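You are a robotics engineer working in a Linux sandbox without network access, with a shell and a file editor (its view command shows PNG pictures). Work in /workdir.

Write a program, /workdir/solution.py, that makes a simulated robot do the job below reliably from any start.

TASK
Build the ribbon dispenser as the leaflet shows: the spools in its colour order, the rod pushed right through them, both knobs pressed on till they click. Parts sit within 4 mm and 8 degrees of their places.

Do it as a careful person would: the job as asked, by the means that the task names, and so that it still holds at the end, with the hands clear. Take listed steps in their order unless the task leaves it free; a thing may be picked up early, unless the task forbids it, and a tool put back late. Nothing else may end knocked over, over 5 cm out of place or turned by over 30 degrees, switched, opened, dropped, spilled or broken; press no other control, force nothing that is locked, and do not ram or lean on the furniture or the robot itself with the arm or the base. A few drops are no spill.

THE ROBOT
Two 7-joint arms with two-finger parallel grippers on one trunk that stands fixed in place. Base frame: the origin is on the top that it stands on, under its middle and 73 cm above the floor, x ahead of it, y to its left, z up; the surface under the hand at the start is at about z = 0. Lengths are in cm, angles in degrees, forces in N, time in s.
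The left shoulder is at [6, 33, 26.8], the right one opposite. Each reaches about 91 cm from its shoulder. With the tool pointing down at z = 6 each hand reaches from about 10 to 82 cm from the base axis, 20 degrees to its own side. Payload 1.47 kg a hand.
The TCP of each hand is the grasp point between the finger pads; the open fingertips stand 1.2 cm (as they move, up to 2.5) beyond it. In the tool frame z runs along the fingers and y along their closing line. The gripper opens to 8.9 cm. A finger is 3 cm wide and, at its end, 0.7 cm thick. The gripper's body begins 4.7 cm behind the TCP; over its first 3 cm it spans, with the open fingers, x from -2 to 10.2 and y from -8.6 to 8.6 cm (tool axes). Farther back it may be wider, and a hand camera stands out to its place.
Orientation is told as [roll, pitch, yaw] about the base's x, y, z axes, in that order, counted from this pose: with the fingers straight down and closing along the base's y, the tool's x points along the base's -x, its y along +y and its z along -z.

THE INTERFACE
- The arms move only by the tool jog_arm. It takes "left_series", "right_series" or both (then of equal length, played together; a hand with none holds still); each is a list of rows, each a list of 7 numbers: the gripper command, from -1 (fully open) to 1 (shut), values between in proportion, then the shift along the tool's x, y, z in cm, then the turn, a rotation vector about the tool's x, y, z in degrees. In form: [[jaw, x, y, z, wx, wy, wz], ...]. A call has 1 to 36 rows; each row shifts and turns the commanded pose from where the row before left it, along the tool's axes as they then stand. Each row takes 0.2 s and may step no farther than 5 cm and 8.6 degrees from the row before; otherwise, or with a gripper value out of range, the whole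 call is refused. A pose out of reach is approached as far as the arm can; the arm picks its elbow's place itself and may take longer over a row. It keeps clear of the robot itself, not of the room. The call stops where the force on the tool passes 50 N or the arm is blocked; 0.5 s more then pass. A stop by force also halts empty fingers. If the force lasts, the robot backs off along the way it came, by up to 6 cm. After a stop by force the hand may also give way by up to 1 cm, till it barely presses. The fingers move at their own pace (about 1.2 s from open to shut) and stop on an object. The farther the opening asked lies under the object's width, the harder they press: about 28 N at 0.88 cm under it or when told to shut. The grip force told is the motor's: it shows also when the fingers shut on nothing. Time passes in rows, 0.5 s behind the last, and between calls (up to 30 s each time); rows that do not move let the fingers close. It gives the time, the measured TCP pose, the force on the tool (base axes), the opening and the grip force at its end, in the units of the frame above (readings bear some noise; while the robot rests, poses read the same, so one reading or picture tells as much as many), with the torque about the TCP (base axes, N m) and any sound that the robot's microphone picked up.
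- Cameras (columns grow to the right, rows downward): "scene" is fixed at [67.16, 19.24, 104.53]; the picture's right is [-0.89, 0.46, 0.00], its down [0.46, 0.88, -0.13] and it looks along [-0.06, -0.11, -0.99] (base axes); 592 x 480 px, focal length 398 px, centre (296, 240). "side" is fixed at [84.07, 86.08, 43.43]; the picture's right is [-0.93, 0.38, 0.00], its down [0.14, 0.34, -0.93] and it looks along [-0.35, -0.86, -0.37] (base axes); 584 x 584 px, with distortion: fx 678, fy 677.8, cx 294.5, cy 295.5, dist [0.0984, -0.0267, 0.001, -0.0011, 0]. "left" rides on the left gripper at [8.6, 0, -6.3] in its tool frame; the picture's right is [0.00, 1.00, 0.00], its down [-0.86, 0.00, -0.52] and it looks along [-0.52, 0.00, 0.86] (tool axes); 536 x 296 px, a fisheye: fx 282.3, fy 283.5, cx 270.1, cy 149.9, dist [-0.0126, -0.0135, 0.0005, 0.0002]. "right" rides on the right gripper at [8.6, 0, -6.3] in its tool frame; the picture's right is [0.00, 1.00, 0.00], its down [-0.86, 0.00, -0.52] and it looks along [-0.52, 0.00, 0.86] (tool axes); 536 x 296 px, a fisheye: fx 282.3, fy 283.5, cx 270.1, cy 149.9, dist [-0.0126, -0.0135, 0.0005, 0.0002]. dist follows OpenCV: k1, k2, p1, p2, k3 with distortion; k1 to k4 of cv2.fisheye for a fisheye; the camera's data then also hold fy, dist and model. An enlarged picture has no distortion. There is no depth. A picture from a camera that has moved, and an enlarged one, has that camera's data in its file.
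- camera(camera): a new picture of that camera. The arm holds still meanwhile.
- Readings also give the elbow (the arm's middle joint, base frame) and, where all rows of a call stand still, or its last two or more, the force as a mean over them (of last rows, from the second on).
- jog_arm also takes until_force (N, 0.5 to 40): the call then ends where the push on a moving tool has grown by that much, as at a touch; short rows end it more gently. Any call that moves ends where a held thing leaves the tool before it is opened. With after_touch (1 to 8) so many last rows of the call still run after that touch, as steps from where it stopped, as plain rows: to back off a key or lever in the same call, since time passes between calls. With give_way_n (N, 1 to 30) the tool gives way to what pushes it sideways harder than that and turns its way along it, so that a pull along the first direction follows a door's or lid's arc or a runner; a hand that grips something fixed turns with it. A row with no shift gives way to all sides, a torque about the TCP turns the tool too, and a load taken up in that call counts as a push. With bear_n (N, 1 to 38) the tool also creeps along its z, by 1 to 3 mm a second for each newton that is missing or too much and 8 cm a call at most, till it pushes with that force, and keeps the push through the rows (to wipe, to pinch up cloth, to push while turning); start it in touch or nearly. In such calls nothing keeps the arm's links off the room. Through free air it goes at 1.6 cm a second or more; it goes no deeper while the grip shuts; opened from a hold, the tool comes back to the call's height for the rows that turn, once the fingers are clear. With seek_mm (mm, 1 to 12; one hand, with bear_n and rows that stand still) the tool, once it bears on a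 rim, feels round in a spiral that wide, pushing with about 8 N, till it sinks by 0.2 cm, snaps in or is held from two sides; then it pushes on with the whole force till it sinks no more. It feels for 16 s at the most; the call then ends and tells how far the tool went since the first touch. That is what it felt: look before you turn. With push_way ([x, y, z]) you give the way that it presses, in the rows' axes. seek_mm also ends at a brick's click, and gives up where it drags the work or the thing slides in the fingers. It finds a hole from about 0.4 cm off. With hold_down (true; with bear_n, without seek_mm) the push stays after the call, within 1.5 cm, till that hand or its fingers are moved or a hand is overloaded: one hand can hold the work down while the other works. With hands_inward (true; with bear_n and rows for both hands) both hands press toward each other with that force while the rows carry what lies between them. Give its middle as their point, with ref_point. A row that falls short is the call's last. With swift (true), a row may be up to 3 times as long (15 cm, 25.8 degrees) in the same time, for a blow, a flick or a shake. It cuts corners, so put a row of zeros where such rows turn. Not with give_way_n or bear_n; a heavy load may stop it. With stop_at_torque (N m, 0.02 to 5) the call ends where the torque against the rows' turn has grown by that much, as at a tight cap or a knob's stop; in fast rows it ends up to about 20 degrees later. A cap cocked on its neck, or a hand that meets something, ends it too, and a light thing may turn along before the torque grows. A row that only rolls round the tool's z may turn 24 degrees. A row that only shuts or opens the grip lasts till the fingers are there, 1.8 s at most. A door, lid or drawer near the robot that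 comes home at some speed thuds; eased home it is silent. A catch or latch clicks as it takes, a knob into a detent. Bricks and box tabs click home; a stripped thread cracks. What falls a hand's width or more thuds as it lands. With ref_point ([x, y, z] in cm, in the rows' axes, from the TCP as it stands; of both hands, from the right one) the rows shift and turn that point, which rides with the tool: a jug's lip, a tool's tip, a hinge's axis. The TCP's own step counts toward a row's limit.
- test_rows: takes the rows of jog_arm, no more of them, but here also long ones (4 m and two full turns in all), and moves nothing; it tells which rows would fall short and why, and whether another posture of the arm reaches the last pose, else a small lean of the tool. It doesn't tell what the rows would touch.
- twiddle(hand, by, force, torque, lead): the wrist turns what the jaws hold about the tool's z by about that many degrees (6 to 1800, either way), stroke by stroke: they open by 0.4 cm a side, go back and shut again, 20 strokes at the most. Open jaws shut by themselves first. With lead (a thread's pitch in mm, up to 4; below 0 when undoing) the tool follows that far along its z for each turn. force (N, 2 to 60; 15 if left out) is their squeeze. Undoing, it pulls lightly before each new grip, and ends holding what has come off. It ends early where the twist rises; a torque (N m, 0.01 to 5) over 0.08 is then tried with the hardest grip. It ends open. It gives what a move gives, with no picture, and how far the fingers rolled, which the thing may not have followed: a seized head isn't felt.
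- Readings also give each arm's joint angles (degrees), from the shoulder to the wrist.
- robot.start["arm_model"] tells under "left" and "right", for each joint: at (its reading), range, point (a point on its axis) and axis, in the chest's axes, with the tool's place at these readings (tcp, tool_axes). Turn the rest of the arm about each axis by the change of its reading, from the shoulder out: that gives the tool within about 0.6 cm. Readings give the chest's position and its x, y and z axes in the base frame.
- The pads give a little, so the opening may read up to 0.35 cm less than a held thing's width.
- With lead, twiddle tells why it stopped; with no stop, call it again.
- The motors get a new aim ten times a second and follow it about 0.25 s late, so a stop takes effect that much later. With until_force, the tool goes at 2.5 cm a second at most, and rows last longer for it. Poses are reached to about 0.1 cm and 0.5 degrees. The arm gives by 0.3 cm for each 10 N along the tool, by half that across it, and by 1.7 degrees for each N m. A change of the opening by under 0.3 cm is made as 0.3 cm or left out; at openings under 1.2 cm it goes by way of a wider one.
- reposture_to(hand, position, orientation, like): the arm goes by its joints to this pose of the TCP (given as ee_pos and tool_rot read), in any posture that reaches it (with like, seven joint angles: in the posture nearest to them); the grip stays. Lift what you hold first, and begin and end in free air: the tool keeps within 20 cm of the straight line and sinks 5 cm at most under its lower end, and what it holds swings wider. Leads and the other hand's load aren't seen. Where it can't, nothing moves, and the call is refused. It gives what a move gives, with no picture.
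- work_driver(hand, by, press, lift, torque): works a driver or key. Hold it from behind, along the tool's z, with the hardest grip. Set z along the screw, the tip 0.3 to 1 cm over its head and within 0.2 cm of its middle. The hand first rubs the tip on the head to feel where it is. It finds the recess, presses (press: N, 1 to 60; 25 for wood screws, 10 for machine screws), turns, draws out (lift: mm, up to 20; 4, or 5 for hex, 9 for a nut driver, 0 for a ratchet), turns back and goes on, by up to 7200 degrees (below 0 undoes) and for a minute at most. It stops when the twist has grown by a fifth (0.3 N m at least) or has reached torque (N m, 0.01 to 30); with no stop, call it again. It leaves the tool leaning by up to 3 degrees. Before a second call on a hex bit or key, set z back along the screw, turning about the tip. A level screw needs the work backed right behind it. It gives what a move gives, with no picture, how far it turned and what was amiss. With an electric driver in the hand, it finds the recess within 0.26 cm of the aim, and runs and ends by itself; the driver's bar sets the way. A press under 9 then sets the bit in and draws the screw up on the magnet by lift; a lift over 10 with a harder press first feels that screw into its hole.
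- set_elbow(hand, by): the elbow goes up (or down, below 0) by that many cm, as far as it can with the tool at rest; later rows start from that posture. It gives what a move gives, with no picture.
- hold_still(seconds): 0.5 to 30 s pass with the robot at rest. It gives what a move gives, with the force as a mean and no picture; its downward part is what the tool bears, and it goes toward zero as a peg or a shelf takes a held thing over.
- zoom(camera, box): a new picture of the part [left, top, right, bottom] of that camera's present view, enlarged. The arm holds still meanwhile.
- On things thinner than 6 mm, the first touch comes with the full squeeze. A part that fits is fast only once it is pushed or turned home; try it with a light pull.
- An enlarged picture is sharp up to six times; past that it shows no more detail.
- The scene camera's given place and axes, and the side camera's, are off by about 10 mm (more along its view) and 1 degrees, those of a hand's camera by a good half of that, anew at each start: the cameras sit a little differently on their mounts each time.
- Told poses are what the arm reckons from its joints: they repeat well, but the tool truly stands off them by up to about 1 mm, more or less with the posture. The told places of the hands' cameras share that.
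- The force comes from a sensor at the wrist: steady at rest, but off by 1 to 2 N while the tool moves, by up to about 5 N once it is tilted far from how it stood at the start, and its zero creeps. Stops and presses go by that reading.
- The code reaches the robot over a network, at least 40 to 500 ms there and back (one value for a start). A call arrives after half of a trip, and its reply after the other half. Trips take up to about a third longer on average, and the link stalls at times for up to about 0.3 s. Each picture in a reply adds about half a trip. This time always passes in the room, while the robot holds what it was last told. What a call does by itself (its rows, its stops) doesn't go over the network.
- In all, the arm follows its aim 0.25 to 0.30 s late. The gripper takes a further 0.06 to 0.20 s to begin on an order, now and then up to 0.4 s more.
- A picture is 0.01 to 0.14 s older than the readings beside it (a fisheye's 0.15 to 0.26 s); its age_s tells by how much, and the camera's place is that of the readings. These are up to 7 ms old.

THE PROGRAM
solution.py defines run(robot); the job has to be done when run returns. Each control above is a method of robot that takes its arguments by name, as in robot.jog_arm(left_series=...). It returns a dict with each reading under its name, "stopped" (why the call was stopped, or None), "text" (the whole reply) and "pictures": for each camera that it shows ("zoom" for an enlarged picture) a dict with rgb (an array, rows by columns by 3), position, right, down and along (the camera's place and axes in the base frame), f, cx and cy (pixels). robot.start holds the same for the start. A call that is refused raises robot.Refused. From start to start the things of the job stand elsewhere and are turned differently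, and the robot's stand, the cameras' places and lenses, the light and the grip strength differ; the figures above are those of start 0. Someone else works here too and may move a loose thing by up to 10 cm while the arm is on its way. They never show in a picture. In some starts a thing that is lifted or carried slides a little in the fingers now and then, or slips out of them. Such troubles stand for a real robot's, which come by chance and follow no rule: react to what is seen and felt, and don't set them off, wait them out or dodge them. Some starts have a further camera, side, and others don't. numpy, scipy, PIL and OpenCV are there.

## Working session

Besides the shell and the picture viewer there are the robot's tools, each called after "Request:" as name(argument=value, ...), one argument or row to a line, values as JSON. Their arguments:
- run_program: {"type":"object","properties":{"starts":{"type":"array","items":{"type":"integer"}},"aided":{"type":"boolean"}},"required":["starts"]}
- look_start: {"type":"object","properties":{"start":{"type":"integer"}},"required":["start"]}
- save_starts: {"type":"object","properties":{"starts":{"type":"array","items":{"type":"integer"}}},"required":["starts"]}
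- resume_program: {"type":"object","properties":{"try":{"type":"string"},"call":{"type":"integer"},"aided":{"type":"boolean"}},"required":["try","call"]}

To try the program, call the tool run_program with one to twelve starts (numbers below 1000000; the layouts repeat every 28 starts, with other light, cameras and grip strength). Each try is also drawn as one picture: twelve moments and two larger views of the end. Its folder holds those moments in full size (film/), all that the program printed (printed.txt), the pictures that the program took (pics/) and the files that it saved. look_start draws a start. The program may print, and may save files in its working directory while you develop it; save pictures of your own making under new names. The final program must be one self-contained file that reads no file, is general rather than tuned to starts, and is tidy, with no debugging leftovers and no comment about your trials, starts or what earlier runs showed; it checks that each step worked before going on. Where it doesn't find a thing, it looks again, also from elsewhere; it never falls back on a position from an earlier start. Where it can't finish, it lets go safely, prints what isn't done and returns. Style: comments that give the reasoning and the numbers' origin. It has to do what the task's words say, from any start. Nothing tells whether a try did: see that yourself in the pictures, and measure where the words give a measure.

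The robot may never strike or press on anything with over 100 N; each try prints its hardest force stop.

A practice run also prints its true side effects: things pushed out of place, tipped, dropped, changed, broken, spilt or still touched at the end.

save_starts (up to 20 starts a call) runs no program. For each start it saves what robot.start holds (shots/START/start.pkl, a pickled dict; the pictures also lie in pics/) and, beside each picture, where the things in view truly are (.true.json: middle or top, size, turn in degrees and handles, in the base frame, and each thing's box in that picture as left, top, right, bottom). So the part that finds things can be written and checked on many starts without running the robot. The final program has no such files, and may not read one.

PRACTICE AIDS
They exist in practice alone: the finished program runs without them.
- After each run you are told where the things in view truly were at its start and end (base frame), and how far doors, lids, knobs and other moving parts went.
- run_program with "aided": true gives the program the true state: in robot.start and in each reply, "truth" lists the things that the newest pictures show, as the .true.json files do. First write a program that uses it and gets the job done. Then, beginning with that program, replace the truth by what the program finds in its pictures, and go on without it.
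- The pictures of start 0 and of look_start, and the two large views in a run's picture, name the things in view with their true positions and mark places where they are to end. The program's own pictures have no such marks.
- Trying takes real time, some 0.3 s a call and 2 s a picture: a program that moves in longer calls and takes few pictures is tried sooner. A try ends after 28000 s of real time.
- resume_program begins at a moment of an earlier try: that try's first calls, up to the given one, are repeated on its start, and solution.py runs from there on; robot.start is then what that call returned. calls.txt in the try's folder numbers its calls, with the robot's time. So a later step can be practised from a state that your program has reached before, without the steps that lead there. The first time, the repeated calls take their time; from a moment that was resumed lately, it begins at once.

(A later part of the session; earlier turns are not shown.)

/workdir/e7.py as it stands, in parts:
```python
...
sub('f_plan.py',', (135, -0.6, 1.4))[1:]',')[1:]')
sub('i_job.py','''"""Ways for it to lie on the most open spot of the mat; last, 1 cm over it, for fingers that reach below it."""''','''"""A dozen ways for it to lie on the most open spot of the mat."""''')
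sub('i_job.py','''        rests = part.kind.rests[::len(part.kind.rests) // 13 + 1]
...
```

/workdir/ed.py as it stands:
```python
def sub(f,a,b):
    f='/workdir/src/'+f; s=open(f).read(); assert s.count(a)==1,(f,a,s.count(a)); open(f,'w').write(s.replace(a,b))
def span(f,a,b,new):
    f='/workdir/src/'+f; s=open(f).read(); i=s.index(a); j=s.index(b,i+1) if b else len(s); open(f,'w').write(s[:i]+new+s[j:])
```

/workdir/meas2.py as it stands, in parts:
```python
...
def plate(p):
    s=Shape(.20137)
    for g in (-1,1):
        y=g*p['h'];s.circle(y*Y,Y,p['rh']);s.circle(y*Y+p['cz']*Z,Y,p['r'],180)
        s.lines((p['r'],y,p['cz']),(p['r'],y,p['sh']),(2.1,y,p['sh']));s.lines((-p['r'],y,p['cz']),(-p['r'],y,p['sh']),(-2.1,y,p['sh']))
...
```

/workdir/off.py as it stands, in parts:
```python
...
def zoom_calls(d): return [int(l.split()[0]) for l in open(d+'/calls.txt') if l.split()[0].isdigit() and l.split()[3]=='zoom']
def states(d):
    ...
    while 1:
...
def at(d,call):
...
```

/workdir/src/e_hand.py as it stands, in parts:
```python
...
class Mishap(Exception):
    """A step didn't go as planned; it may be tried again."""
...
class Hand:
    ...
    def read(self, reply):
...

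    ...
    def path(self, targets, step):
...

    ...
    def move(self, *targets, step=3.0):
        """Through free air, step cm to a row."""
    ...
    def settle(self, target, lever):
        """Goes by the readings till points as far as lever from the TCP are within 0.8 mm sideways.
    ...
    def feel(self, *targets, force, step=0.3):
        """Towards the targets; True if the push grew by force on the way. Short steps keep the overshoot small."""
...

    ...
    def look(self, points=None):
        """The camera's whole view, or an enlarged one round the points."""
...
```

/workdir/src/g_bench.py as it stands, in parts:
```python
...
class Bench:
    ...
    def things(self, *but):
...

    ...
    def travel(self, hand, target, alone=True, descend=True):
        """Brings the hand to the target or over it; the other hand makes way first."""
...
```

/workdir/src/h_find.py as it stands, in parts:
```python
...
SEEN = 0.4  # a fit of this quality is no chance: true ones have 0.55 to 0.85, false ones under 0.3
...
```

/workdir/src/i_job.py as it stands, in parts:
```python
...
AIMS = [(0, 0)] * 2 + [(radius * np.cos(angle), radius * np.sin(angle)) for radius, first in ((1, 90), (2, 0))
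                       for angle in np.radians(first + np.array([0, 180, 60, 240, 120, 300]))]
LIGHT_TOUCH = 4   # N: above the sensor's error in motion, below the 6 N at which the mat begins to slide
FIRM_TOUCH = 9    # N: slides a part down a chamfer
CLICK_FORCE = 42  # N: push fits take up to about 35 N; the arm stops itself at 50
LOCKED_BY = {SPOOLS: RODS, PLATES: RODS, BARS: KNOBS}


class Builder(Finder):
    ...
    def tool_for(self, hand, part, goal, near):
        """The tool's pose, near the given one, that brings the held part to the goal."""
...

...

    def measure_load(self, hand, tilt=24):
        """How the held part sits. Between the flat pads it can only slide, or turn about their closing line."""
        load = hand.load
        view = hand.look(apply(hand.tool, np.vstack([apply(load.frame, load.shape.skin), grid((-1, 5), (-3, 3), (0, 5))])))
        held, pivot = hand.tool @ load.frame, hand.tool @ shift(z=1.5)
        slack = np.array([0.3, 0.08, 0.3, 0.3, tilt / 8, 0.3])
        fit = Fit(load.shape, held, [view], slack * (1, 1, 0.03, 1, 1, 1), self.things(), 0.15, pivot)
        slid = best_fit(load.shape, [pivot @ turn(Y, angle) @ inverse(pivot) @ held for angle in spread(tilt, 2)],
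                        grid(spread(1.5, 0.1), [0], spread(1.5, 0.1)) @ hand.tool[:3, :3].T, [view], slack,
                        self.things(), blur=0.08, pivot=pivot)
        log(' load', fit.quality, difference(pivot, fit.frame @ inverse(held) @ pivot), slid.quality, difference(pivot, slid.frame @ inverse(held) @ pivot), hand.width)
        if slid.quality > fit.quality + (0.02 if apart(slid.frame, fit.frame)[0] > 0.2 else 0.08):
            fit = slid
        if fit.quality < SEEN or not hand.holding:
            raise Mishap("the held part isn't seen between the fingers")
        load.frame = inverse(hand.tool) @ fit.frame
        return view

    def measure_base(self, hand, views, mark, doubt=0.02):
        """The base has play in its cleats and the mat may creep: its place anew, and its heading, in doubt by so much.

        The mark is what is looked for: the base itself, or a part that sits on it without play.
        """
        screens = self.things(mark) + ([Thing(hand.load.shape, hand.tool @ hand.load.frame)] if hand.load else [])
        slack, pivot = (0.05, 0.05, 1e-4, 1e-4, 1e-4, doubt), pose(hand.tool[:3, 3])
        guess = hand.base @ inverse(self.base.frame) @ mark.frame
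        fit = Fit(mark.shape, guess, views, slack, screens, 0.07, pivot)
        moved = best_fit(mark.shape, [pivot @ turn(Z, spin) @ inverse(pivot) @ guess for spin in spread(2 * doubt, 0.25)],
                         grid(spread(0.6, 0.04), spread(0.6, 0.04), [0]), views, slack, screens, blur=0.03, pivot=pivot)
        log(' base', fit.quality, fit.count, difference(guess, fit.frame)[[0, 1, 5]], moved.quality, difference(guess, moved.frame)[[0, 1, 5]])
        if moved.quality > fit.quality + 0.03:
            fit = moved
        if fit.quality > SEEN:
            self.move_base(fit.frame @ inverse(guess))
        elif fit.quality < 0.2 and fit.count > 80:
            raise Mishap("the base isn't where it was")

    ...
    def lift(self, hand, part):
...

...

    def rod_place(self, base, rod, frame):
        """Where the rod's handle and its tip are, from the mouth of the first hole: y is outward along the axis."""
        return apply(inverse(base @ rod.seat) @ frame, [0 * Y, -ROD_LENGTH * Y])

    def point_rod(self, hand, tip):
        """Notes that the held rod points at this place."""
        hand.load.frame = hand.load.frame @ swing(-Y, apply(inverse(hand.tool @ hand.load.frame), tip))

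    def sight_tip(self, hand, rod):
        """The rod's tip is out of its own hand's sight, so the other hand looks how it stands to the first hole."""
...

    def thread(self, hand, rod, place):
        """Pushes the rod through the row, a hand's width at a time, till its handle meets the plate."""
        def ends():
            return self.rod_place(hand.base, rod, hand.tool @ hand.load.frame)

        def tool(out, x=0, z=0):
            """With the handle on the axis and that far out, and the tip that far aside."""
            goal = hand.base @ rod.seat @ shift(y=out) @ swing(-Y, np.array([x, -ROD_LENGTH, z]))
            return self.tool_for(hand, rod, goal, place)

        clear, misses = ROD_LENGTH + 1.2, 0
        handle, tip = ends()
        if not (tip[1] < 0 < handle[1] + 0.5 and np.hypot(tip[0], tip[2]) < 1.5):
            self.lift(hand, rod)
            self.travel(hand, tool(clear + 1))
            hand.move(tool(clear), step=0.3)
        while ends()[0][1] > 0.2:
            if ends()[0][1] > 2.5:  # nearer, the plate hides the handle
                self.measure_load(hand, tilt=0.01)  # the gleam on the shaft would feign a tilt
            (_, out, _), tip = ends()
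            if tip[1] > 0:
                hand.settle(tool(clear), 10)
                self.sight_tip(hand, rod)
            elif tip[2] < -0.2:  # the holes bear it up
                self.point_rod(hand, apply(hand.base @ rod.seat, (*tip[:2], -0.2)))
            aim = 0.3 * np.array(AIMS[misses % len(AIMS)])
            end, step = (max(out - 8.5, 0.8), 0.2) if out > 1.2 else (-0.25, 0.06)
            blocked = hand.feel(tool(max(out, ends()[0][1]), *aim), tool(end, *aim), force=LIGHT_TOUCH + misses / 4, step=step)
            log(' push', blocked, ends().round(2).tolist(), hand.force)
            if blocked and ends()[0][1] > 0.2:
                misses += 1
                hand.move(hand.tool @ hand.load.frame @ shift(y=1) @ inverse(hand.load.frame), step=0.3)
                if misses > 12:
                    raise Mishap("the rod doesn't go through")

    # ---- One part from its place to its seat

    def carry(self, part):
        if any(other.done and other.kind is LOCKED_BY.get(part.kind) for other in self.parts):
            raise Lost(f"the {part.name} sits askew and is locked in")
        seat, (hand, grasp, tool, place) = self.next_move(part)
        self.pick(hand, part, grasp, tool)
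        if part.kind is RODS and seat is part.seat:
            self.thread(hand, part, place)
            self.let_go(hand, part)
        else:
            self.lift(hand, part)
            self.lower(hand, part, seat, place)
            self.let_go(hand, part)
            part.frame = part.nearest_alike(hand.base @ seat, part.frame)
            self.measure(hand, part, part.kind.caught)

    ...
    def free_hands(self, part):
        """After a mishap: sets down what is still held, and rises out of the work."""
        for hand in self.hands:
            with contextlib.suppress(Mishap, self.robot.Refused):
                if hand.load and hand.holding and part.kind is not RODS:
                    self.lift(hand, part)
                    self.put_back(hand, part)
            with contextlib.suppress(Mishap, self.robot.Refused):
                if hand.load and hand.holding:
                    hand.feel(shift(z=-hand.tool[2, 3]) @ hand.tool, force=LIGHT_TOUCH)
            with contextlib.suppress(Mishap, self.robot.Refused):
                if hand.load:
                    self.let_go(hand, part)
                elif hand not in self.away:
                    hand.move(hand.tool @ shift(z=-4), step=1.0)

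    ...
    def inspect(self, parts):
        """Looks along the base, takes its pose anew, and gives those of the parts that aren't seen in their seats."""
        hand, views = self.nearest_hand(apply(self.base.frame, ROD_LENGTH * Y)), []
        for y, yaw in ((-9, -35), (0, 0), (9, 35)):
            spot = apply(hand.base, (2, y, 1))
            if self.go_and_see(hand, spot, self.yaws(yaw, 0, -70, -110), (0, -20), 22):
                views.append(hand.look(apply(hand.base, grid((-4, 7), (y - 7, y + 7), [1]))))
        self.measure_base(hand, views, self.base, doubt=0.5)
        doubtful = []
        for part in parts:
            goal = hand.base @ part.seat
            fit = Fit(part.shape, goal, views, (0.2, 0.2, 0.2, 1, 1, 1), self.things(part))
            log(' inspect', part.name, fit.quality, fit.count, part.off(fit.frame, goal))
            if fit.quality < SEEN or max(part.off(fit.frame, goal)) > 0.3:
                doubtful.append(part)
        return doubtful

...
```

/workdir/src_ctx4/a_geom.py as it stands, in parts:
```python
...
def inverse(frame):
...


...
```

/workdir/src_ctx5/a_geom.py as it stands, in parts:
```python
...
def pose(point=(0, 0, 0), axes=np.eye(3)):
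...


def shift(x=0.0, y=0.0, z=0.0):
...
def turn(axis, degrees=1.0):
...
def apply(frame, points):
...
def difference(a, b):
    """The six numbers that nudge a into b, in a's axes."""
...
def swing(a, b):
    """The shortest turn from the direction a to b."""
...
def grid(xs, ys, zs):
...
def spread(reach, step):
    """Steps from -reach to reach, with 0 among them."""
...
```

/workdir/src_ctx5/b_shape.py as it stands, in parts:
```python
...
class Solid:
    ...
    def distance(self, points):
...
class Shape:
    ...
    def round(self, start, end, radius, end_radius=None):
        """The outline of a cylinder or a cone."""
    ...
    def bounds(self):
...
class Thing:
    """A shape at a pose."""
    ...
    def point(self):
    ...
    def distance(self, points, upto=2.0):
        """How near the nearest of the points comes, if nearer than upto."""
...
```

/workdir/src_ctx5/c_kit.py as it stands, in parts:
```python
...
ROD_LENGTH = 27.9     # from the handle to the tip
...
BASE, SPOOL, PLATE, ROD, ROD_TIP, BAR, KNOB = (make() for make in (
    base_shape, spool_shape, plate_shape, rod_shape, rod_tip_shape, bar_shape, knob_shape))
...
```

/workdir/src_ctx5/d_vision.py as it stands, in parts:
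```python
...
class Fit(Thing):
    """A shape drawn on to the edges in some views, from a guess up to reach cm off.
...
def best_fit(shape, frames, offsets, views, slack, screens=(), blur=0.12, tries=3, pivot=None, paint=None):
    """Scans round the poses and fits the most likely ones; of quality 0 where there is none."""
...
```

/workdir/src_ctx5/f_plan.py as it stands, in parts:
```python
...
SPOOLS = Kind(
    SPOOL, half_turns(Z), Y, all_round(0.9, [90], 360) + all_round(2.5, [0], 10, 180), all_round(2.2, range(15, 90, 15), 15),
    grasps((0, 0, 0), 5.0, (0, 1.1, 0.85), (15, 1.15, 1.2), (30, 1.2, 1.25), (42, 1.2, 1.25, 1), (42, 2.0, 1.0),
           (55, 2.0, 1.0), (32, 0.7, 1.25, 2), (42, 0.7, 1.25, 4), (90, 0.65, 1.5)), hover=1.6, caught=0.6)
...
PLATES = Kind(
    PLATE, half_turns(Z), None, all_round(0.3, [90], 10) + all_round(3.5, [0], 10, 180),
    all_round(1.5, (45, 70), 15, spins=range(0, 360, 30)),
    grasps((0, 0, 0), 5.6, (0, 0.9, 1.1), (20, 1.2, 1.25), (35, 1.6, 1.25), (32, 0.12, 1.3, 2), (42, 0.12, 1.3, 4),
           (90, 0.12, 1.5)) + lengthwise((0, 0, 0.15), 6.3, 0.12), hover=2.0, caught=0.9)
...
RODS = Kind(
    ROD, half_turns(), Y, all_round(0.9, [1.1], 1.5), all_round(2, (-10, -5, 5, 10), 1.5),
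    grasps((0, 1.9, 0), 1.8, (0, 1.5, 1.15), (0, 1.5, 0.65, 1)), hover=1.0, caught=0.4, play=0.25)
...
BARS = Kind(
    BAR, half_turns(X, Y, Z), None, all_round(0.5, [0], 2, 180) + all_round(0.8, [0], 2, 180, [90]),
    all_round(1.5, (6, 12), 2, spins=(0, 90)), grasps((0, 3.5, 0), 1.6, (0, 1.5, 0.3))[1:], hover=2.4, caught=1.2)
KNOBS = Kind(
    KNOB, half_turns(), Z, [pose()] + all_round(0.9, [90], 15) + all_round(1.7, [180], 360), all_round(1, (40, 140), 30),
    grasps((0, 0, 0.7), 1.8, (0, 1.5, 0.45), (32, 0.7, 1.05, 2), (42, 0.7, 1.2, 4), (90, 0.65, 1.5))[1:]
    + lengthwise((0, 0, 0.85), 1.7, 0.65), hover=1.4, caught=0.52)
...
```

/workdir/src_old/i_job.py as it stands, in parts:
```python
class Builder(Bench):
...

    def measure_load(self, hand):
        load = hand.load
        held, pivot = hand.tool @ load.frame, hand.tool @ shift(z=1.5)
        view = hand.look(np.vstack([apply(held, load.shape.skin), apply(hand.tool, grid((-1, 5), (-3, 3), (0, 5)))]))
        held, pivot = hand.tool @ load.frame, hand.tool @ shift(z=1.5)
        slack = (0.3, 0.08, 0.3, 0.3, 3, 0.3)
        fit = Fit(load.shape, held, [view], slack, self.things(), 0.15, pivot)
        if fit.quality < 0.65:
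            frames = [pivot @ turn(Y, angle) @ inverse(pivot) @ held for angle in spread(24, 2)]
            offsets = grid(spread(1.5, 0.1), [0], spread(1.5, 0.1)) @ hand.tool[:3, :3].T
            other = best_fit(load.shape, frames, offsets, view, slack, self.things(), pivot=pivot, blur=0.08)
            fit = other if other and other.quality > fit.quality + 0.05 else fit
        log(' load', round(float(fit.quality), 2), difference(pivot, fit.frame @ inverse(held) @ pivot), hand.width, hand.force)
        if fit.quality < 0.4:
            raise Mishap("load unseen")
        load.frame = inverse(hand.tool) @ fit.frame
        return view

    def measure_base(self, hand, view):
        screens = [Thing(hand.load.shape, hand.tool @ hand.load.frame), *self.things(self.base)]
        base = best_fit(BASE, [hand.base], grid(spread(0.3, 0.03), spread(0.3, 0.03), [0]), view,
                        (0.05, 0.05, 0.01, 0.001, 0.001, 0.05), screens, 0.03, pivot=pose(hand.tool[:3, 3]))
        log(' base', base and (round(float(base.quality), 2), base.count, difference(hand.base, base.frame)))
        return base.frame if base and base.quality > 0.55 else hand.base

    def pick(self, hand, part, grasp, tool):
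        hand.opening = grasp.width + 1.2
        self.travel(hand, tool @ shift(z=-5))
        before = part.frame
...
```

View /workdir/v/rod.jpg

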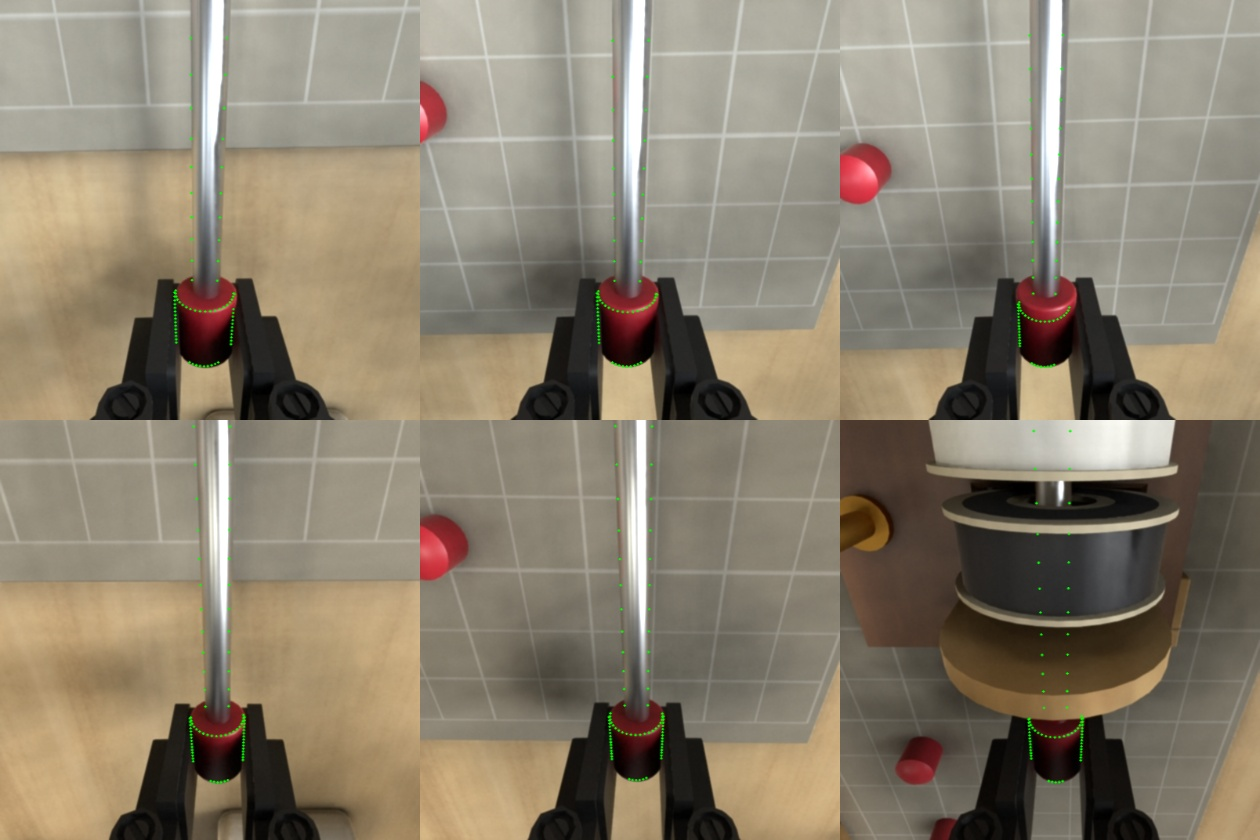

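```bash
cd /workdir && cat > /tmp/e4.py <<'P'
import sys; sys.path.insert(0,'/workdir')
from ed import *
span('i_job.py','''    def measure_load(self''','''    def measure_base(''','''    def measure_load(self, hand):
        """How the held part sits. Between the flat pads it can only slide, or turn about their closing line.

        One view hardly tells a shift along the line of sight. So the plainest account is taken that no other clearly
        betters: the part sits as it was taken, or it has slid along the fingers, or it has slid some other way.
        """
        load = hand.load
        view = hand.look(apply(hand.tool, np.vstack([apply(load.frame, load.shape.skin), grid((-1, 5), (-3, 3), (0, 5))])))
        held, pivot = hand.tool @ load.frame, hand.tool @ shift(z=1.5)
        tilt = 0.01 if load.shape is ROD else 24  # the gleam on the rod would feign a tilt
        slack = np.array([0.3, 0.08, 0.3, 0.3, tilt / 8, 0.3])
        frames = [pivot @ turn(Y, angle) @ inverse(pivot) @ held for angle in spread(tilt, 2)]
        fit = Fit(load.shape, held, [view], slack * (1, 1, 0.01, 1, 1, 1), self.things(), 0.15, pivot)
        log(' load', fit.quality, difference(pivot, fit.frame @ inverse(held) @ pivot), hand.width)
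        for sideways in (0.01, 1.5):
            if sideways < 1 or fit.quality < 0.5:
                offsets = grid(spread(sideways, 0.1), [0], spread(1.5, 0.1)) @ hand.tool[:3, :3].T
                slid = best_fit(load.shape, frames, offsets, [view], slack * (sideways, 1, 1, 1, 1, 1), self.things(),
                                blur=0.08, pivot=pivot)
                if slid.quality > fit.quality + 0.08:
                    log(' slid', slid.quality, difference(pivot, slid.frame @ inverse(held) @ pivot))
                    fit = slid
        if fit.quality < SEEN or not hand.holding:
            raise Mishap("the held part isn't seen between the fingers")
        load.frame = inverse(hand.tool) @ fit.frame
        return view

''')
P
python3 /tmp/e4.py; cat > t15.py <<'P'
# replay measure_load on saved views, from the first (picked) pose, plus synthetic slides
exec(open('off.py').read())
def log(*a): pass
kind=int(sys.argv[1]); most=int(sys.argv[2])
for d in sorted(sum([glob.glob(p) for p in sys.argv[3:]],[])):
    S=states(d); Zc=set(zoom_calls(d)); first=None; out=[]
    for n,(side,s) in S.items():
        l=s['hands'][side=='right']['load']
        if not any(h['load'] for h in s['hands']): first=None
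        if not l or l[0]!=kind or n not in Zc or len(out)>=most: continue
        if first is None: first=l[1]
        elif kind!=2: continue
        b,h,v=at(d,n); h.look=lambda p=None:v; row=[]
        for dz in (0,-.7,-.3,.3,.7):
            h.load.frame=shift(z=dz)@first
            try: b.measure_load(h); e=(h.load.frame-first)[[0,2],3]; row.append('%5.2f,%5.2f'%tuple(e))
            except Mishap: row.append('   unseen  ')
        out.append(n); print(d[-4:],n,' | '.join(row))
P
(python3 t15.py 2 4 'runs/021*' > v/a.txt &  python3 t15.py 4 2 'runs/021*' 'runs/018*' > v/b.txt; wait); cat v/a.txt v/b.txt
```

```text
1023 414 -0.05,-0.00 | -0.00,-0.05 |  0.00,-0.05 | -0.00,-0.05 |  0.00,-0.05
1023 432 -0.04,-0.00 |  0.00,-0.04 |  0.00,-0.04 |  0.00,-0.04 |  0.00,-0.04
1023 436 -0.05,-0.00 |  0.00,-0.05 |  0.00,-0.05 |  0.00,-0.05 |  0.00,-0.05
1023 440 -0.04,-0.00 |  0.00,-0.04 |  0.00,-0.04 |  0.00,-0.04 |  0.00,-0.04
1030 419 -0.05,-0.00 |  0.00,-0.06 |  0.00,-0.06 |  0.00,-0.06 |  0.00,-0.06
1030 441 -0.04,-0.00 |  0.00,-0.05 |  0.00,-0.05 |  0.00,-0.05 |  0.00,-0.05
1030 445 -0.04, 0.00 | -0.00,-0.05 | -0.00,-0.05 | -0.00,-0.05 | -0.00,-0.05
1030 449 -0.04,-0.00 |  0.00,-0.05 |  0.00,-0.05 |  0.00,-0.05 |  0.00,-0.04
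1035 410 -0.06, 0.00 | -0.00,-0.07 | -0.00,-0.07 | -0.00,-0.07 | -0.00,-0.07
1035 429 -0.06,-0.00 | -0.00,-0.07 | -0.00,-0.07 | -0.00,-0.07 | -0.00,-0.07
1035 433 -0.05,-0.00 | -0.00,-0.06 | -0.00,-0.06 | -0.00,-0.06 | -0.00,-0.06
1035 438 -0.05,-0.00 |  0.00,-0.05 |  0.00,-0.05 |  0.00,-0.05 |  0.00,-0.05
1046 545  0.00,-0.00 |  0.00,-0.09 |  0.00, 0.00 |  0.00, 0.00 |  0.00, 0.00
1046 564 -0.00, 0.00 |  0.00, 0.00 |  0.00, 0.00 |  0.00, 0.00 |  0.00, 0.00
1046 568 -0.00,-0.00 |  0.00,-0.00 |  0.00,-0.00 |  0.00,-0.00 |  0.00,-0.00
1046 572 -0.02, 0.00 | -0.00,-0.18 | -0.03,-0.30 | -0.00,-0.02 | -0.00,-0.02
1062 434 -0.04, 0.00 |  0.00,-0.14 |  0.00,-0.14 |  0.00,-0.14 |  0.00,-0.14
1062 451 -0.00,-0.13 | -0.00,-0.13 | -0.00,-0.13 | -0.00,-0.13 | -0.00,-0.13
1062 455 -0.03,-0.00 |  0.00,-0.17 |  0.15,-0.30 | -0.00,-0.09 | -0.00,-0.09
1062 459 -0.03,-0.00 |  0.00,-0.17 |  0.14,-0.30 |  0.00,-0.09 |  0.00,-0.09
1067 434  0.00, 0.00 |  0.00, 0.00 |  0.00, 0.00 |  0.00, 0.00 |  0.00, 0.00
1067 452  0.00, 0.00 | -0.00, 0.00 | -0.00, 0.00 | -0.00, 0.00 | -0.00, 0.00
1067 456 -0.01,-0.00 |  0.00,-0.01 |  0.00,-0.01 |  0.00,-0.01 |  0.00,-0.01
1067 460 -0.01, 0.00 |  0.00,-0.01 |  0.00,-0.01 |  0.00,-0.01 |  0.00,-0.01Traceback (most recent call last):
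  File "/workdir/t15.py", line 6, in <module>
    S=states(d); Zc=set(zoom_calls(d)); first=None; out=[]
  File "<string>", line 56, in states
FileNotFoundError: [Errno 2] No such file or directory: 'runs/018_start1015/views.pkl'
```

```bash
cd /workdir && (python3 t15.py 4 2 'runs/021*' > v/a.txt;python3 t15.py 3 1 'runs/021*' >> v/a.txt ) &  cd /workdir; python3 t15.py 1 2 'runs/021*' > v/b.txt; wait; cat v/a.txt; echo; cat v/b.txt; grep -h "inspect rod" runs/021*/log.txt runs/018*/log.txt | cut -c1-90
```

```text
1023 504 -0.05,-0.00 |  0.01,-0.06 | -0.00,-0.05 | -0.03,-0.03 | -0.04,-0.02
1023 612 -0.04,-0.00 | -0.01,-0.04 | -0.01,-0.04 | -0.05,-0.03 | -0.05,-0.03
1030 509  0.02,-0.00 | -0.01, 0.03 | -0.01, 0.02 | -0.03, 0.04 | -0.04, 0.05
1030 591 -0.04,-0.00 |  0.01,-0.07 |  0.00,-0.05 | -0.02,-0.03 | -0.03,-0.02
1062 542 -0.07, 0.00 | -0.01,-0.04 | -0.01,-0.04 | -0.03,-0.03 | -0.04,-0.02
1062 578 -0.12,-0.00 | -0.01,-0.08 | -0.01,-0.08 | -0.03,-0.06 | -0.08,-0.03
1023 470  0.00,-0.03 |  0.01,-0.22 |  0.01,-0.41 | -0.01, 0.37 | -0.00, 0.02
1030 476 -0.02, 0.00 | -0.01,-0.97 | -0.04,-0.45 | -0.02,-0.15 | -0.07,-0.12
1062 511  0.01, 0.01 |  0.00,-0.42 |  0.02,-0.37 |  0.00, 0.38 |  0.00, 0.03

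1023 352 -0.01, 0.01 | -0.06, 0.03 | -0.03, 0.02 | -0.01, 0.01 | -0.03, 0.02
1023 376 -0.02, 0.01 | -0.03, 0.04 | -0.02, 0.03 | -0.02, 0.04 | -0.03, 0.04
1030 345 -0.04, 0.01 | -0.05, 0.02 | -0.02,-0.00 |  0.02,-0.04 | -0.03, 0.01
1030 380 -0.02, 0.01 | -0.06, 0.04 | -0.03, 0.02 | -0.01, 0.02 | -0.01, 0.02
1035 337 -0.00, 0.01 | -0.06, 0.04 | -0.02, 0.02 | -0.00, 0.01 | -0.03, 0.03
1035 374  0.03, 0.01 | -0.06, 0.06 | -0.03, 0.05 | -0.01, 0.04 | -0.01, 0.04
1046 486  0.01, 0.01 | -0.03, 0.05 | -0.03, 0.05 | -0.01, 0.04 | -0.03, 0.05
1046 509 -0.00, 0.61 | -0.00, 0.61 | -0.00, 0.61 | -0.00, 0.61 | -0.13, 0.71
1062 349  0.02, 0.60 |  0.04, 0.58 |  0.03, 0.59 |  0.01, 0.61 | -0.09, 0.71
1062 386  0.00, 0.01 | -0.03, 0.03 | -0.03, 0.03 | -0.02, 0.03 | -0.01, 0.02
1067 373 -0.01, 0.01 | -0.05, 0.03 | -0.01, 0.01 | -0.01, 0.01 | -0.03, 0.02
1067 397  0.01, 0.01 | -0.03, 0.04 | -0.03, 0.04 | -0.01, 0.03 | -0.03, 0.04
 inspect rod 0.88 106 ((0.11539556788733574), (-0.059407580022924567))
 inspect rod 0.87 107 ((0.12402591318977613), (-0.07317526308885292))
 inspect rod 0.72 106 ((0.1741944442907764), (-0.09406651824202772))
 inspect rod 0.45 106 ((0.06372316106389488), (0.05158839536705173))
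 inspect rod 0.05 106 ((0.09802999019037154), (0.01767699972333947))
 inspect rod 0.47 108 ((0.11983329585336051), (0.06102917816764375))
 inspect rod 0.79 96 ((0.15953565358608354), (0.00471879653290852))
 inspect rod 0.74 88 ((0.12669069656144058), (-0.05971193773992667))
 inspect rod 0.71 88 ((0.11982990790868303), (-0.06861240291496973))
 inspect rod 0.65 86 ((0.1177182233580054), (-0.05489956158668896))
 inspect rod 0.64 87 ((0.09445165478049859), (-0.045937989951595704))
 inspect rod 0.75 108 ((0.09717882645434162), (-0.053582407278057964))
 inspect rod 0.8 106 ((0.10194853796634296), (-0.03433510385530347))
 inspect rod 0.78 106 ((0.10839246421324363), (0.005320006570224578))
```

```bash
cd /workdir && grep "inspect" runs/021*/log.txt runs/018*/log.txt | awk '{for(i=3;i<=NF;i++) if ($i ~ /^-?[0-9]/){ if ($i<0.56) print; break}}' | sed 's/\(\.[0-9][0-9]\)[0-9]*/\1/g' | cut -c1-120; for s in 1030 1023; do sed -n '/== guide bar 0/,$p' runs/021_start$s/log.txt | grep -v "hardest\|repostured\|   press\|eased\| inspect\|plan\| grip\| at \| load" | sed 's/\(\.[0-9][0-9]\)[0-9]*/\1/g; s/  */ /g' | cut -c1-130; done
```

```text
runs/021_start1023/log.txt: inspect red spool 0.52 277 ((0.03), (-0.01))
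runs/021_start1030/log.txt: inspect rod 0.45 106 ((0.06), (0.05))
runs/021_start1046/log.txt: inspect white spool 0.52 335 ((0.11), (0.04))
runs/021_start1046/log.txt: inspect rod 0.05 106 ((0.09), (0.01))
runs/021_start1062/log.txt: inspect rod 0.47 108 ((0.11), (0.06))
runs/018_start1016/log.txt: inspect red spool 0.53 280 ((0.08), (0.02))
runs/018_start1016/log.txt: inspect orange spool 0.51 345 ((0.09), (0.00))
runs/018_start1016/log.txt: inspect black spool 0.52 279 ((0.06), (0.00))
runs/018_start1016/log.txt: inspect red spool 0.53 274 ((0.07), (0.05))
runs/018_start1016/log.txt: inspect orange spool 0.54 334 ((0.12), (-0.04))
runs/018_start1016/log.txt: inspect yellow spool 0.53 446 ((0.10), (-0.03))
runs/018_start1016/log.txt: inspect black spool 0.55 271 ((0.09), (-0.03))
runs/018_start1037/log.txt: inspect red spool 0.54 273 ((0.06), (0.00))
runs/018_start1037/log.txt: inspect pink spool 0.54 455 ((0.07), (-0.02))
== guide bar 0 call 463 t 803.6
 off guide bar 13.69 -2.5
measure guide bar 0.95 [59.99 8.06 1.62] [ 0.05 0.07 -0. -0.12 -0. 0.13]
 base 0.54 167 [ 0.01 -0.02 -0. ] 0.53 [ 0. -0.04 -0. ]
 hover [-0.01 -0.02 -0.06 -0.1 0.04 -0.2 ]
 down True 0.06 [-0.03 -0.04 -0.05 -0.1 0.04 -0.2 ] [ 0.7 0.8 -0.2]
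measure guide bar 0.9 [46.28 8. 4.1 ] [ 0. 0.03 0.02 -0.06 -0. 0.16]
 off guide bar 0.13 -0.01
 top -0.01 [0.9 0.8 0.5]
 top -0.01 0
== first knob 0 call 497 t 859.6
 off first knob 32.61 -3.5
measure first knob 0.88 [47.97 30.1 1.12] [-0.04 0.16 -0. -0.01 0.02 0.01]
 base 0.88 137 [0.04 0.03 0. ] 0.9 [0.04 0.07 0. ]
 hover [-0.03 -0.07 0.01 -0.2 0.16 0.35]
 down True 0.16 [ 0.02 -0.03 -0.16 -0.2 0.16 0.35] [1.4 0.6 0.6]
measure first knob 0.88 [46.25 -2.47 4.68] [-0.06 -0. 0.1 -0. 0.01 -0.01]
 off first knob 0.14 0.06
 top 0.18 [ 0.1 -0.2 1.1]
 #531 jog_arm heard: snap
 top 0.07 1
== second knob 0 call 533 t 918.5
 off second knob 18.62 -3.5
measure second knob 0.09 [47.19 37.38 1.12] [-0.87 0.44 -0. -0.01 -0. 0.02]
MISHAP the second knob isn't where it should be 541
== second knob 1 call 542 t 933.1
examine second knob 0.2 [ 6.07 30.25 -1.31 90.87 0.32 0.32]
 colours [([ 4.6, -0. , 0. ]), ([4.62, 0. , 0. ]), ([4.57, 0. , 0. ])]
leaflet 0.9 [21.5 0.63 13.32]
 search [0.93, 0.0, 0.0, 0.0, 0.0, 0.59, 0.0, 0.0]
examine second knob 0.9 [ 6.22 37.23 -2.25 -0.31 0.55 0. ]
 colours [([4.09, 0.8 , 0.29]), ([4.27, 0.64, 0.19]), ([4.2 , 0.78, 0.29])]
 off second knob 26.76 -3.55
measure second knob 0.88 [47.42 45.15 1.06] [-0.02 0.02 -0. 0.02 -0.03 0. ]
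 base 0.9 129 [-0.03 0.02 0. ] 0.9 [-0.04 0.03 0. ]
 hover [-0.03 -0.04 -0.02 -0.01 0.01 0.15]
 down True 0.71 [-0.02 0. -0.71 -0.01 0.01 0.15] [ 0.9 0.4 -0.5]
 pressed 0.15
measure second knob 0.88 [46.24 18.61 4.68] [-0.1 0.04 0.1 -0.01 0.01 -0.02]
 off second knob 0.21 0.06
 top 0.19 [1.1 0.7 0.6]
 #613 jog_arm heard: snap
 top 0.07 1
 base 0.7 524 [-0.02 0.01 0.12] 0.7 [-0.02 0.01 0.12]
END 627 1043.0 [1, 1]
== guide bar 0 call 454 t 809.6
 off guide bar 13.67 -2.5
measure guide bar 0.95 [ 59.98 -12.03 1.52] [ 0.01 0.13 -0. 0.11 0. 0.18]
 base 0.65 202 [-0.01 -0.03 0. ] 0.65 [-0.01 -0.03 0. ]
 hover [-0.03 0.02 -0.03 -0.19 -0.11 -0.01]
 down True 0.06 [ 0.04 -0.01 -0.02 -0.09 -0.21 0.09] [-0.9 0.1 0.2]
measure guide bar 0.91 [ 46.34 -12.09 4.03] [ 0.05 0.05 0.01 0.04 0. -0.11]
 off guide bar 0.09 0.01
 top -0.03 [-0.9 0.1 0.1]
 top -0.03 0
== first knob 0 call 487 t 868.5
 off first knob 32.54 -3.5
measure first knob 0.9 [47.97 9.96 1.02] [-0.04 0.11 0. -0.04 -0.02 0. ]
 base 0.9 139 [ 0.03 0.01 -0. ] 0.9 [ 0.03 0.01 -0. ]
 hover [ 0.02 -0. -0. -0.03 -0.52 -0.04]
 down True 0.81 [ 0.08 0.03 -0.8 -0.33 -0.22 -0.04] [1.2 0.3 0.8]
 pressed 0.78
 base 0.88 136 [ 0.01 -0. -0. ] 0.88 [ 0.01 -0. -0. ]
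 hover [-0.02 0.02 -0.01 0.06 -0.38 -0.04]
 down True 0.81 [ 0.05 0.04 -0.8 0.16 -0.18 -0.04] [1.4 0.2 0.7]
 pressed 0.8
 base 0.87 136 [ 0.02 0. -0. ] 0.87 [ 0.02 0.01 -0. ]
 hover [-0.06 -0.03 0.09 -0.14 -0.03 -0.04]
 down True 0.81 [ 0.08 0. -0.8 0.16 0.27 -0.04] [0.9 0. 0.7]
 pressed 0.78
 base 0.87 130 [-0.02 0.01 -0. ] 0.87 [-0.03 0.01 -0. ]
 hover [ 0.02 0.01 0.03 0.05 0.03 -0.04]
 down True 0.79 [ 0.05 0.03 -0.79 0.05 -0.07 0.06] [0.9 0.2 0.6]
 pressed 0.79
 base 0.89 135 [ 0.02 0.01 -0. ] 0.89 [ 0.03 0. -0. ]
 hover [ 0.05 0.06 -0. -0.06 0.05 0.06]
 down True 0.64 [ 0.01 0.06 -0.64 -0.06 0.05 0.06] [0.6 0.2 0.2]
 pressed 0.13
measure first knob 0.87 [ 46.31 -22.56 4.72] [-0.06 0.04 0.08 -0.01 -0.01 -0.01]
 off first knob 0.05 0.2
 top 0.18 [-1.7 -0.4 1. ]
 #595 jog_arm heard: snap
 top 0.07 1
== second knob 0 call 597 t 1008.4
 off second knob 18.59 -3.5
measure second knob 0.89 [47.96 16.98 1.02] [-0.11 0.07 0. -0.03 -0.01 0. ]
 base 0.91 138 [ 0.01 0.01 -0. ] 0.91 [ 0.01 0.01 -0. ]
 hover [-0.04 0.04 -0.04 0.14 0.03 -0.05]
 down True 0.77 [ 0.07 0.01 -0.76 0.14 0.03 -0.05] [ 1. -0.1 0.4]
 pressed 0.79
 base 0.9 137 [-0.02 -0. -0. ] 0.9 [-0.02 -0. -0. ]
 hover [ 0. 0.05 -0.02 -0.18 0.03 0.25]
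 down True 0.81 [ 0.06 0.05 -0.8 -0.18 0.03 0.25] [1. 0. 0.5]
 pressed 0.78
 base 0.91 137 [ 0.01 -0. -0. ] 0.91 [ 0.02 -0. -0. ]
 hover [-0. -0.03 -0. 0.11 0.14 0.15]
 down True 0.78 [ 0.05 0. -0.77 0.21 0.04 0.15] [ 1. -0.1 0.5]
 pressed 0.77
 base 0.87 134 [ 0.01 -0.01 -0. ] 0.87 [ 0.01 -0.03 -0. ]
 hover [-0. -0.02 0.04 -0.01 -0.15 -0.05]
 down True 0.78 [ 0.08 0.04 -0.77 -0.01 -0.15 -0.05] [ 1.3 -0.1 0.3]
 pressed 0.87
 base 0.9 136 [-0.01 -0. -0. ] 0.9 [-0.01 0. -0. ]
 hover [-0.03 -0.04 0.1 0.08 0.29 -0.05]
 down True 0.04 [-0.06 -0.01 -0.04 0.08 0.29 -0.05] [ 1.1 -0.2 0.7]
measure second knob 0.87 [46.31 -1.54 4.72] [-0.08 0.06 0.08 -0.01 -0.01 -0.02]
 off second knob 0.08 0.2
 top 0.15 [-1.2 -0.1 1.1]
 #694 jog_arm heard: snap
 top 0.04 2
 base 0.74 556 [-0. 0.02 0.08] 0.74 [-0. 0.02 0.07]
END 715 1170.2 [0, 2]
```

```bash
cd /workdir; cat > /tmp/e5.py <<'P'
import sys; sys.path.insert(0,'/workdir')
from ed import *
span('i_job.py','''    def rod_place(self''','''    def point_rod(''','''    def strung(self, frame):
        """The spools and plates that a rod in this pose passes through."""
        return [part for part in self.parts if part.kind in (SPOOLS, PLATES) and part.frame is not None
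                and Thing(ROD, frame).distance(part.point[None]) < 1.2]

''')
span('i_job.py','''    def thread(self''','''    # ---- One part from''','''    def thread(self, hand, rod, place):
        """Pushes the rod through the row, a hand's width at a time, till its handle meets the plate.

        It goes in without force. Where it doesn't, it is drawn right out and aimed anew.
        """
        def ends():
            """The handle and the tip, from the mouth of the first hole: y is outward along the axis."""
            return apply(inverse(hand.base @ rod.seat) @ hand.tool @ hand.load.frame, [0 * Y, -ROD_LENGTH * Y])

        def tool(out, x=0, z=0):
            """With the handle on the axis and that far out, and the tip that far aside."""
            goal = hand.base @ rod.seat @ shift(y=out) @ swing(-Y, np.array([x, -ROD_LENGTH, z]))
            return self.tool_for(hand, rod, goal, place)

        if not self.strung(hand.tool @ hand.load.frame):
            self.lift(hand, rod)
            self.travel(hand, tool(ROD_CLEAR + 1))
            hand.move(tool(ROD_CLEAR), step=0.3)
        for misses, aim in enumerate(0.25 * np.array(AIMS[:6])):
            blocked = False
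            while not blocked and ends()[0][1] > 1.2:
                if ends()[0][1] > 4:  # nearer, the plate hides the handle
                    self.measure_load(hand)
                tip = ends()[1]
                if tip[1] > 0:
                    hand.settle(tool(ROD_CLEAR), 10)
                    self.sight_tip(hand, rod)
                elif tip[2] < -0.2:  # the holes bear it up
                    self.point_rod(hand, apply(hand.base @ rod.seat, (*tip[:2], -0.2)))
                out = ends()[0][1]
                blocked = hand.feel(tool(out, *aim), tool(max(out - 8, 0.8), *aim), force=LIGHT_TOUCH + misses / 2, step=0.2)
                log(' push', blocked, ends().round(2).tolist(), hand.force)
            if ends()[0][1] <= 1.2:  # the tip is out of the far plate
                blocked = hand.feel(tool(-0.25, *aim), force=LIGHT_TOUCH, step=0.06)
                log(' push', blocked, ends().round(2).tolist(), hand.force)
                return
            self.unthread(hand)
        raise Mishap("the rod doesn't go through")

    def unthread(self, hand):
        """Draws the held rod back along itself, out of all that it passes through."""
        rod = hand.tool @ hand.load.frame
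        if parts := self.strung(rod):
            way = ROD_CLEAR + max(apply(inverse(rod), part.point)[1] + part.shape.bounds.half[1] for part in parts)
            if hand.feel(pose(way * rod[:3, 1]) @ hand.aim, force=FIRM_TOUCH, step=0.4):
                raise Mishap("the rod is stuck")

''')
sub('i_job.py','''LOCKED_BY = {SPOOLS: RODS, PLATES: RODS, BARS: KNOBS}
''','''ROD_CLEAR = ROD_LENGTH + 1.2  # with the handle this far out, the tip is in plain sight before the first hole
''')
sub('i_job.py','''        if any(other.done and other.kind is LOCKED_BY.get(part.kind) for other in self.parts):
''','''        lock = {SPOOLS: RODS, PLATES: RODS, BARS: KNOBS}.get(part.kind)
        if any(other.done and other.kind is lock for other in self.parts):
''')
sub('i_job.py','''                if hand.load and hand.holding and part.kind is not RODS:
                    self.lift(hand, part)
''','''                if hand.load and hand.holding:
                    if part.kind is RODS:
                        self.unthread(hand)
                    self.lift(hand, part)
''')
sub('i_job.py','''            fit = Fit(part.shape, goal, views, (0.2, 0.2, 0.2, 1, 1, 1), self.things(part))
''','''            fit = best_fit(part.shape, [goal], grid(*[spread(0.3, 0.1)] * 3), views, (0.2, 0.2, 0.2, 1, 1, 1),
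                           self.things(part), blur=0.08, tries=1)
''')
P
python3 /tmp/e5.py; cat > t16.py <<'P'
# replay inspect on saved views
exec(open('off.py').read())
for d in sorted(sum([glob.glob(p) for p in sys.argv[1:]],[])):
    S=states(d); L=open(d+'/log.txt').read()
    for m in re.finditer(r'== (rod|guide bar) 0 call (\d+)|END (\d+)',L):
        c=int(m[2] or m[3]); ns=[n for n in S if n<=c][-3:]
        vs=[at(d,n) for n in ns]; b,h,_=vs[-1]; it=iter([v for _,_,v in vs]); h.look=lambda p=None:next(it); b.go_and_see=lambda *a:True
        R=[]
        def log(*a):
            if a[0]==' inspect': R.append((a[2],*a[4]))
        bad=b.inspect([p for p in b.parts if p.done]); R=np.array(R)
        print(d[-4:],c,'q',(R[:,0]*100).astype(int),'max off',R[:,1:].max(0),[p.name for p in bad])
P
(python3 t16.py runs/021_start1030 runs/021_start1062 > v/a.txt & python3 t16.py runs/021_start1023 > v/b.txt; wait); cat v/a.txt v/b.txt
```

```text
1030 405 q [87 84 86 82 86 86 84 81 68 84 73 72] max off [0.16 0.03] []
1030 463 q [84 84 85 81 85 85 81 81 70 84 68 81 84] max off [0.22 0.02] []
1030 627 q [84 83 85 79 84 84 82 80 69 83 73 78 80 93 90 90] max off [0.15 0.02] []
1062 417 q [88 84 84 81 86 86 83 81 72 87 78 72] max off [0.25 0.2 ] []
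1062 499 q [80 84 85 81 83 84 81 81 71 69 73 47 66] max off [0.32 0.26] ['second end plate']
1062 620 q [83 84 85 82 86 86 82 82 73 79 76 76 79 92 91 91] max off [0.31 0.07] ['rod']
1023 401 q [88 84 85 85 86 87 84 81 74 88 76 80] max off [0.22 0.1 ] []
1023 454 q [86 84 84 84 87 87 84 81 74 87 72 82 83] max off [0.23 0.06] []
1023 715 q [86 84 84 83 86 86 83 80 74 87 73 82 86 94 91 90] max off [0.21 0.06] []
```

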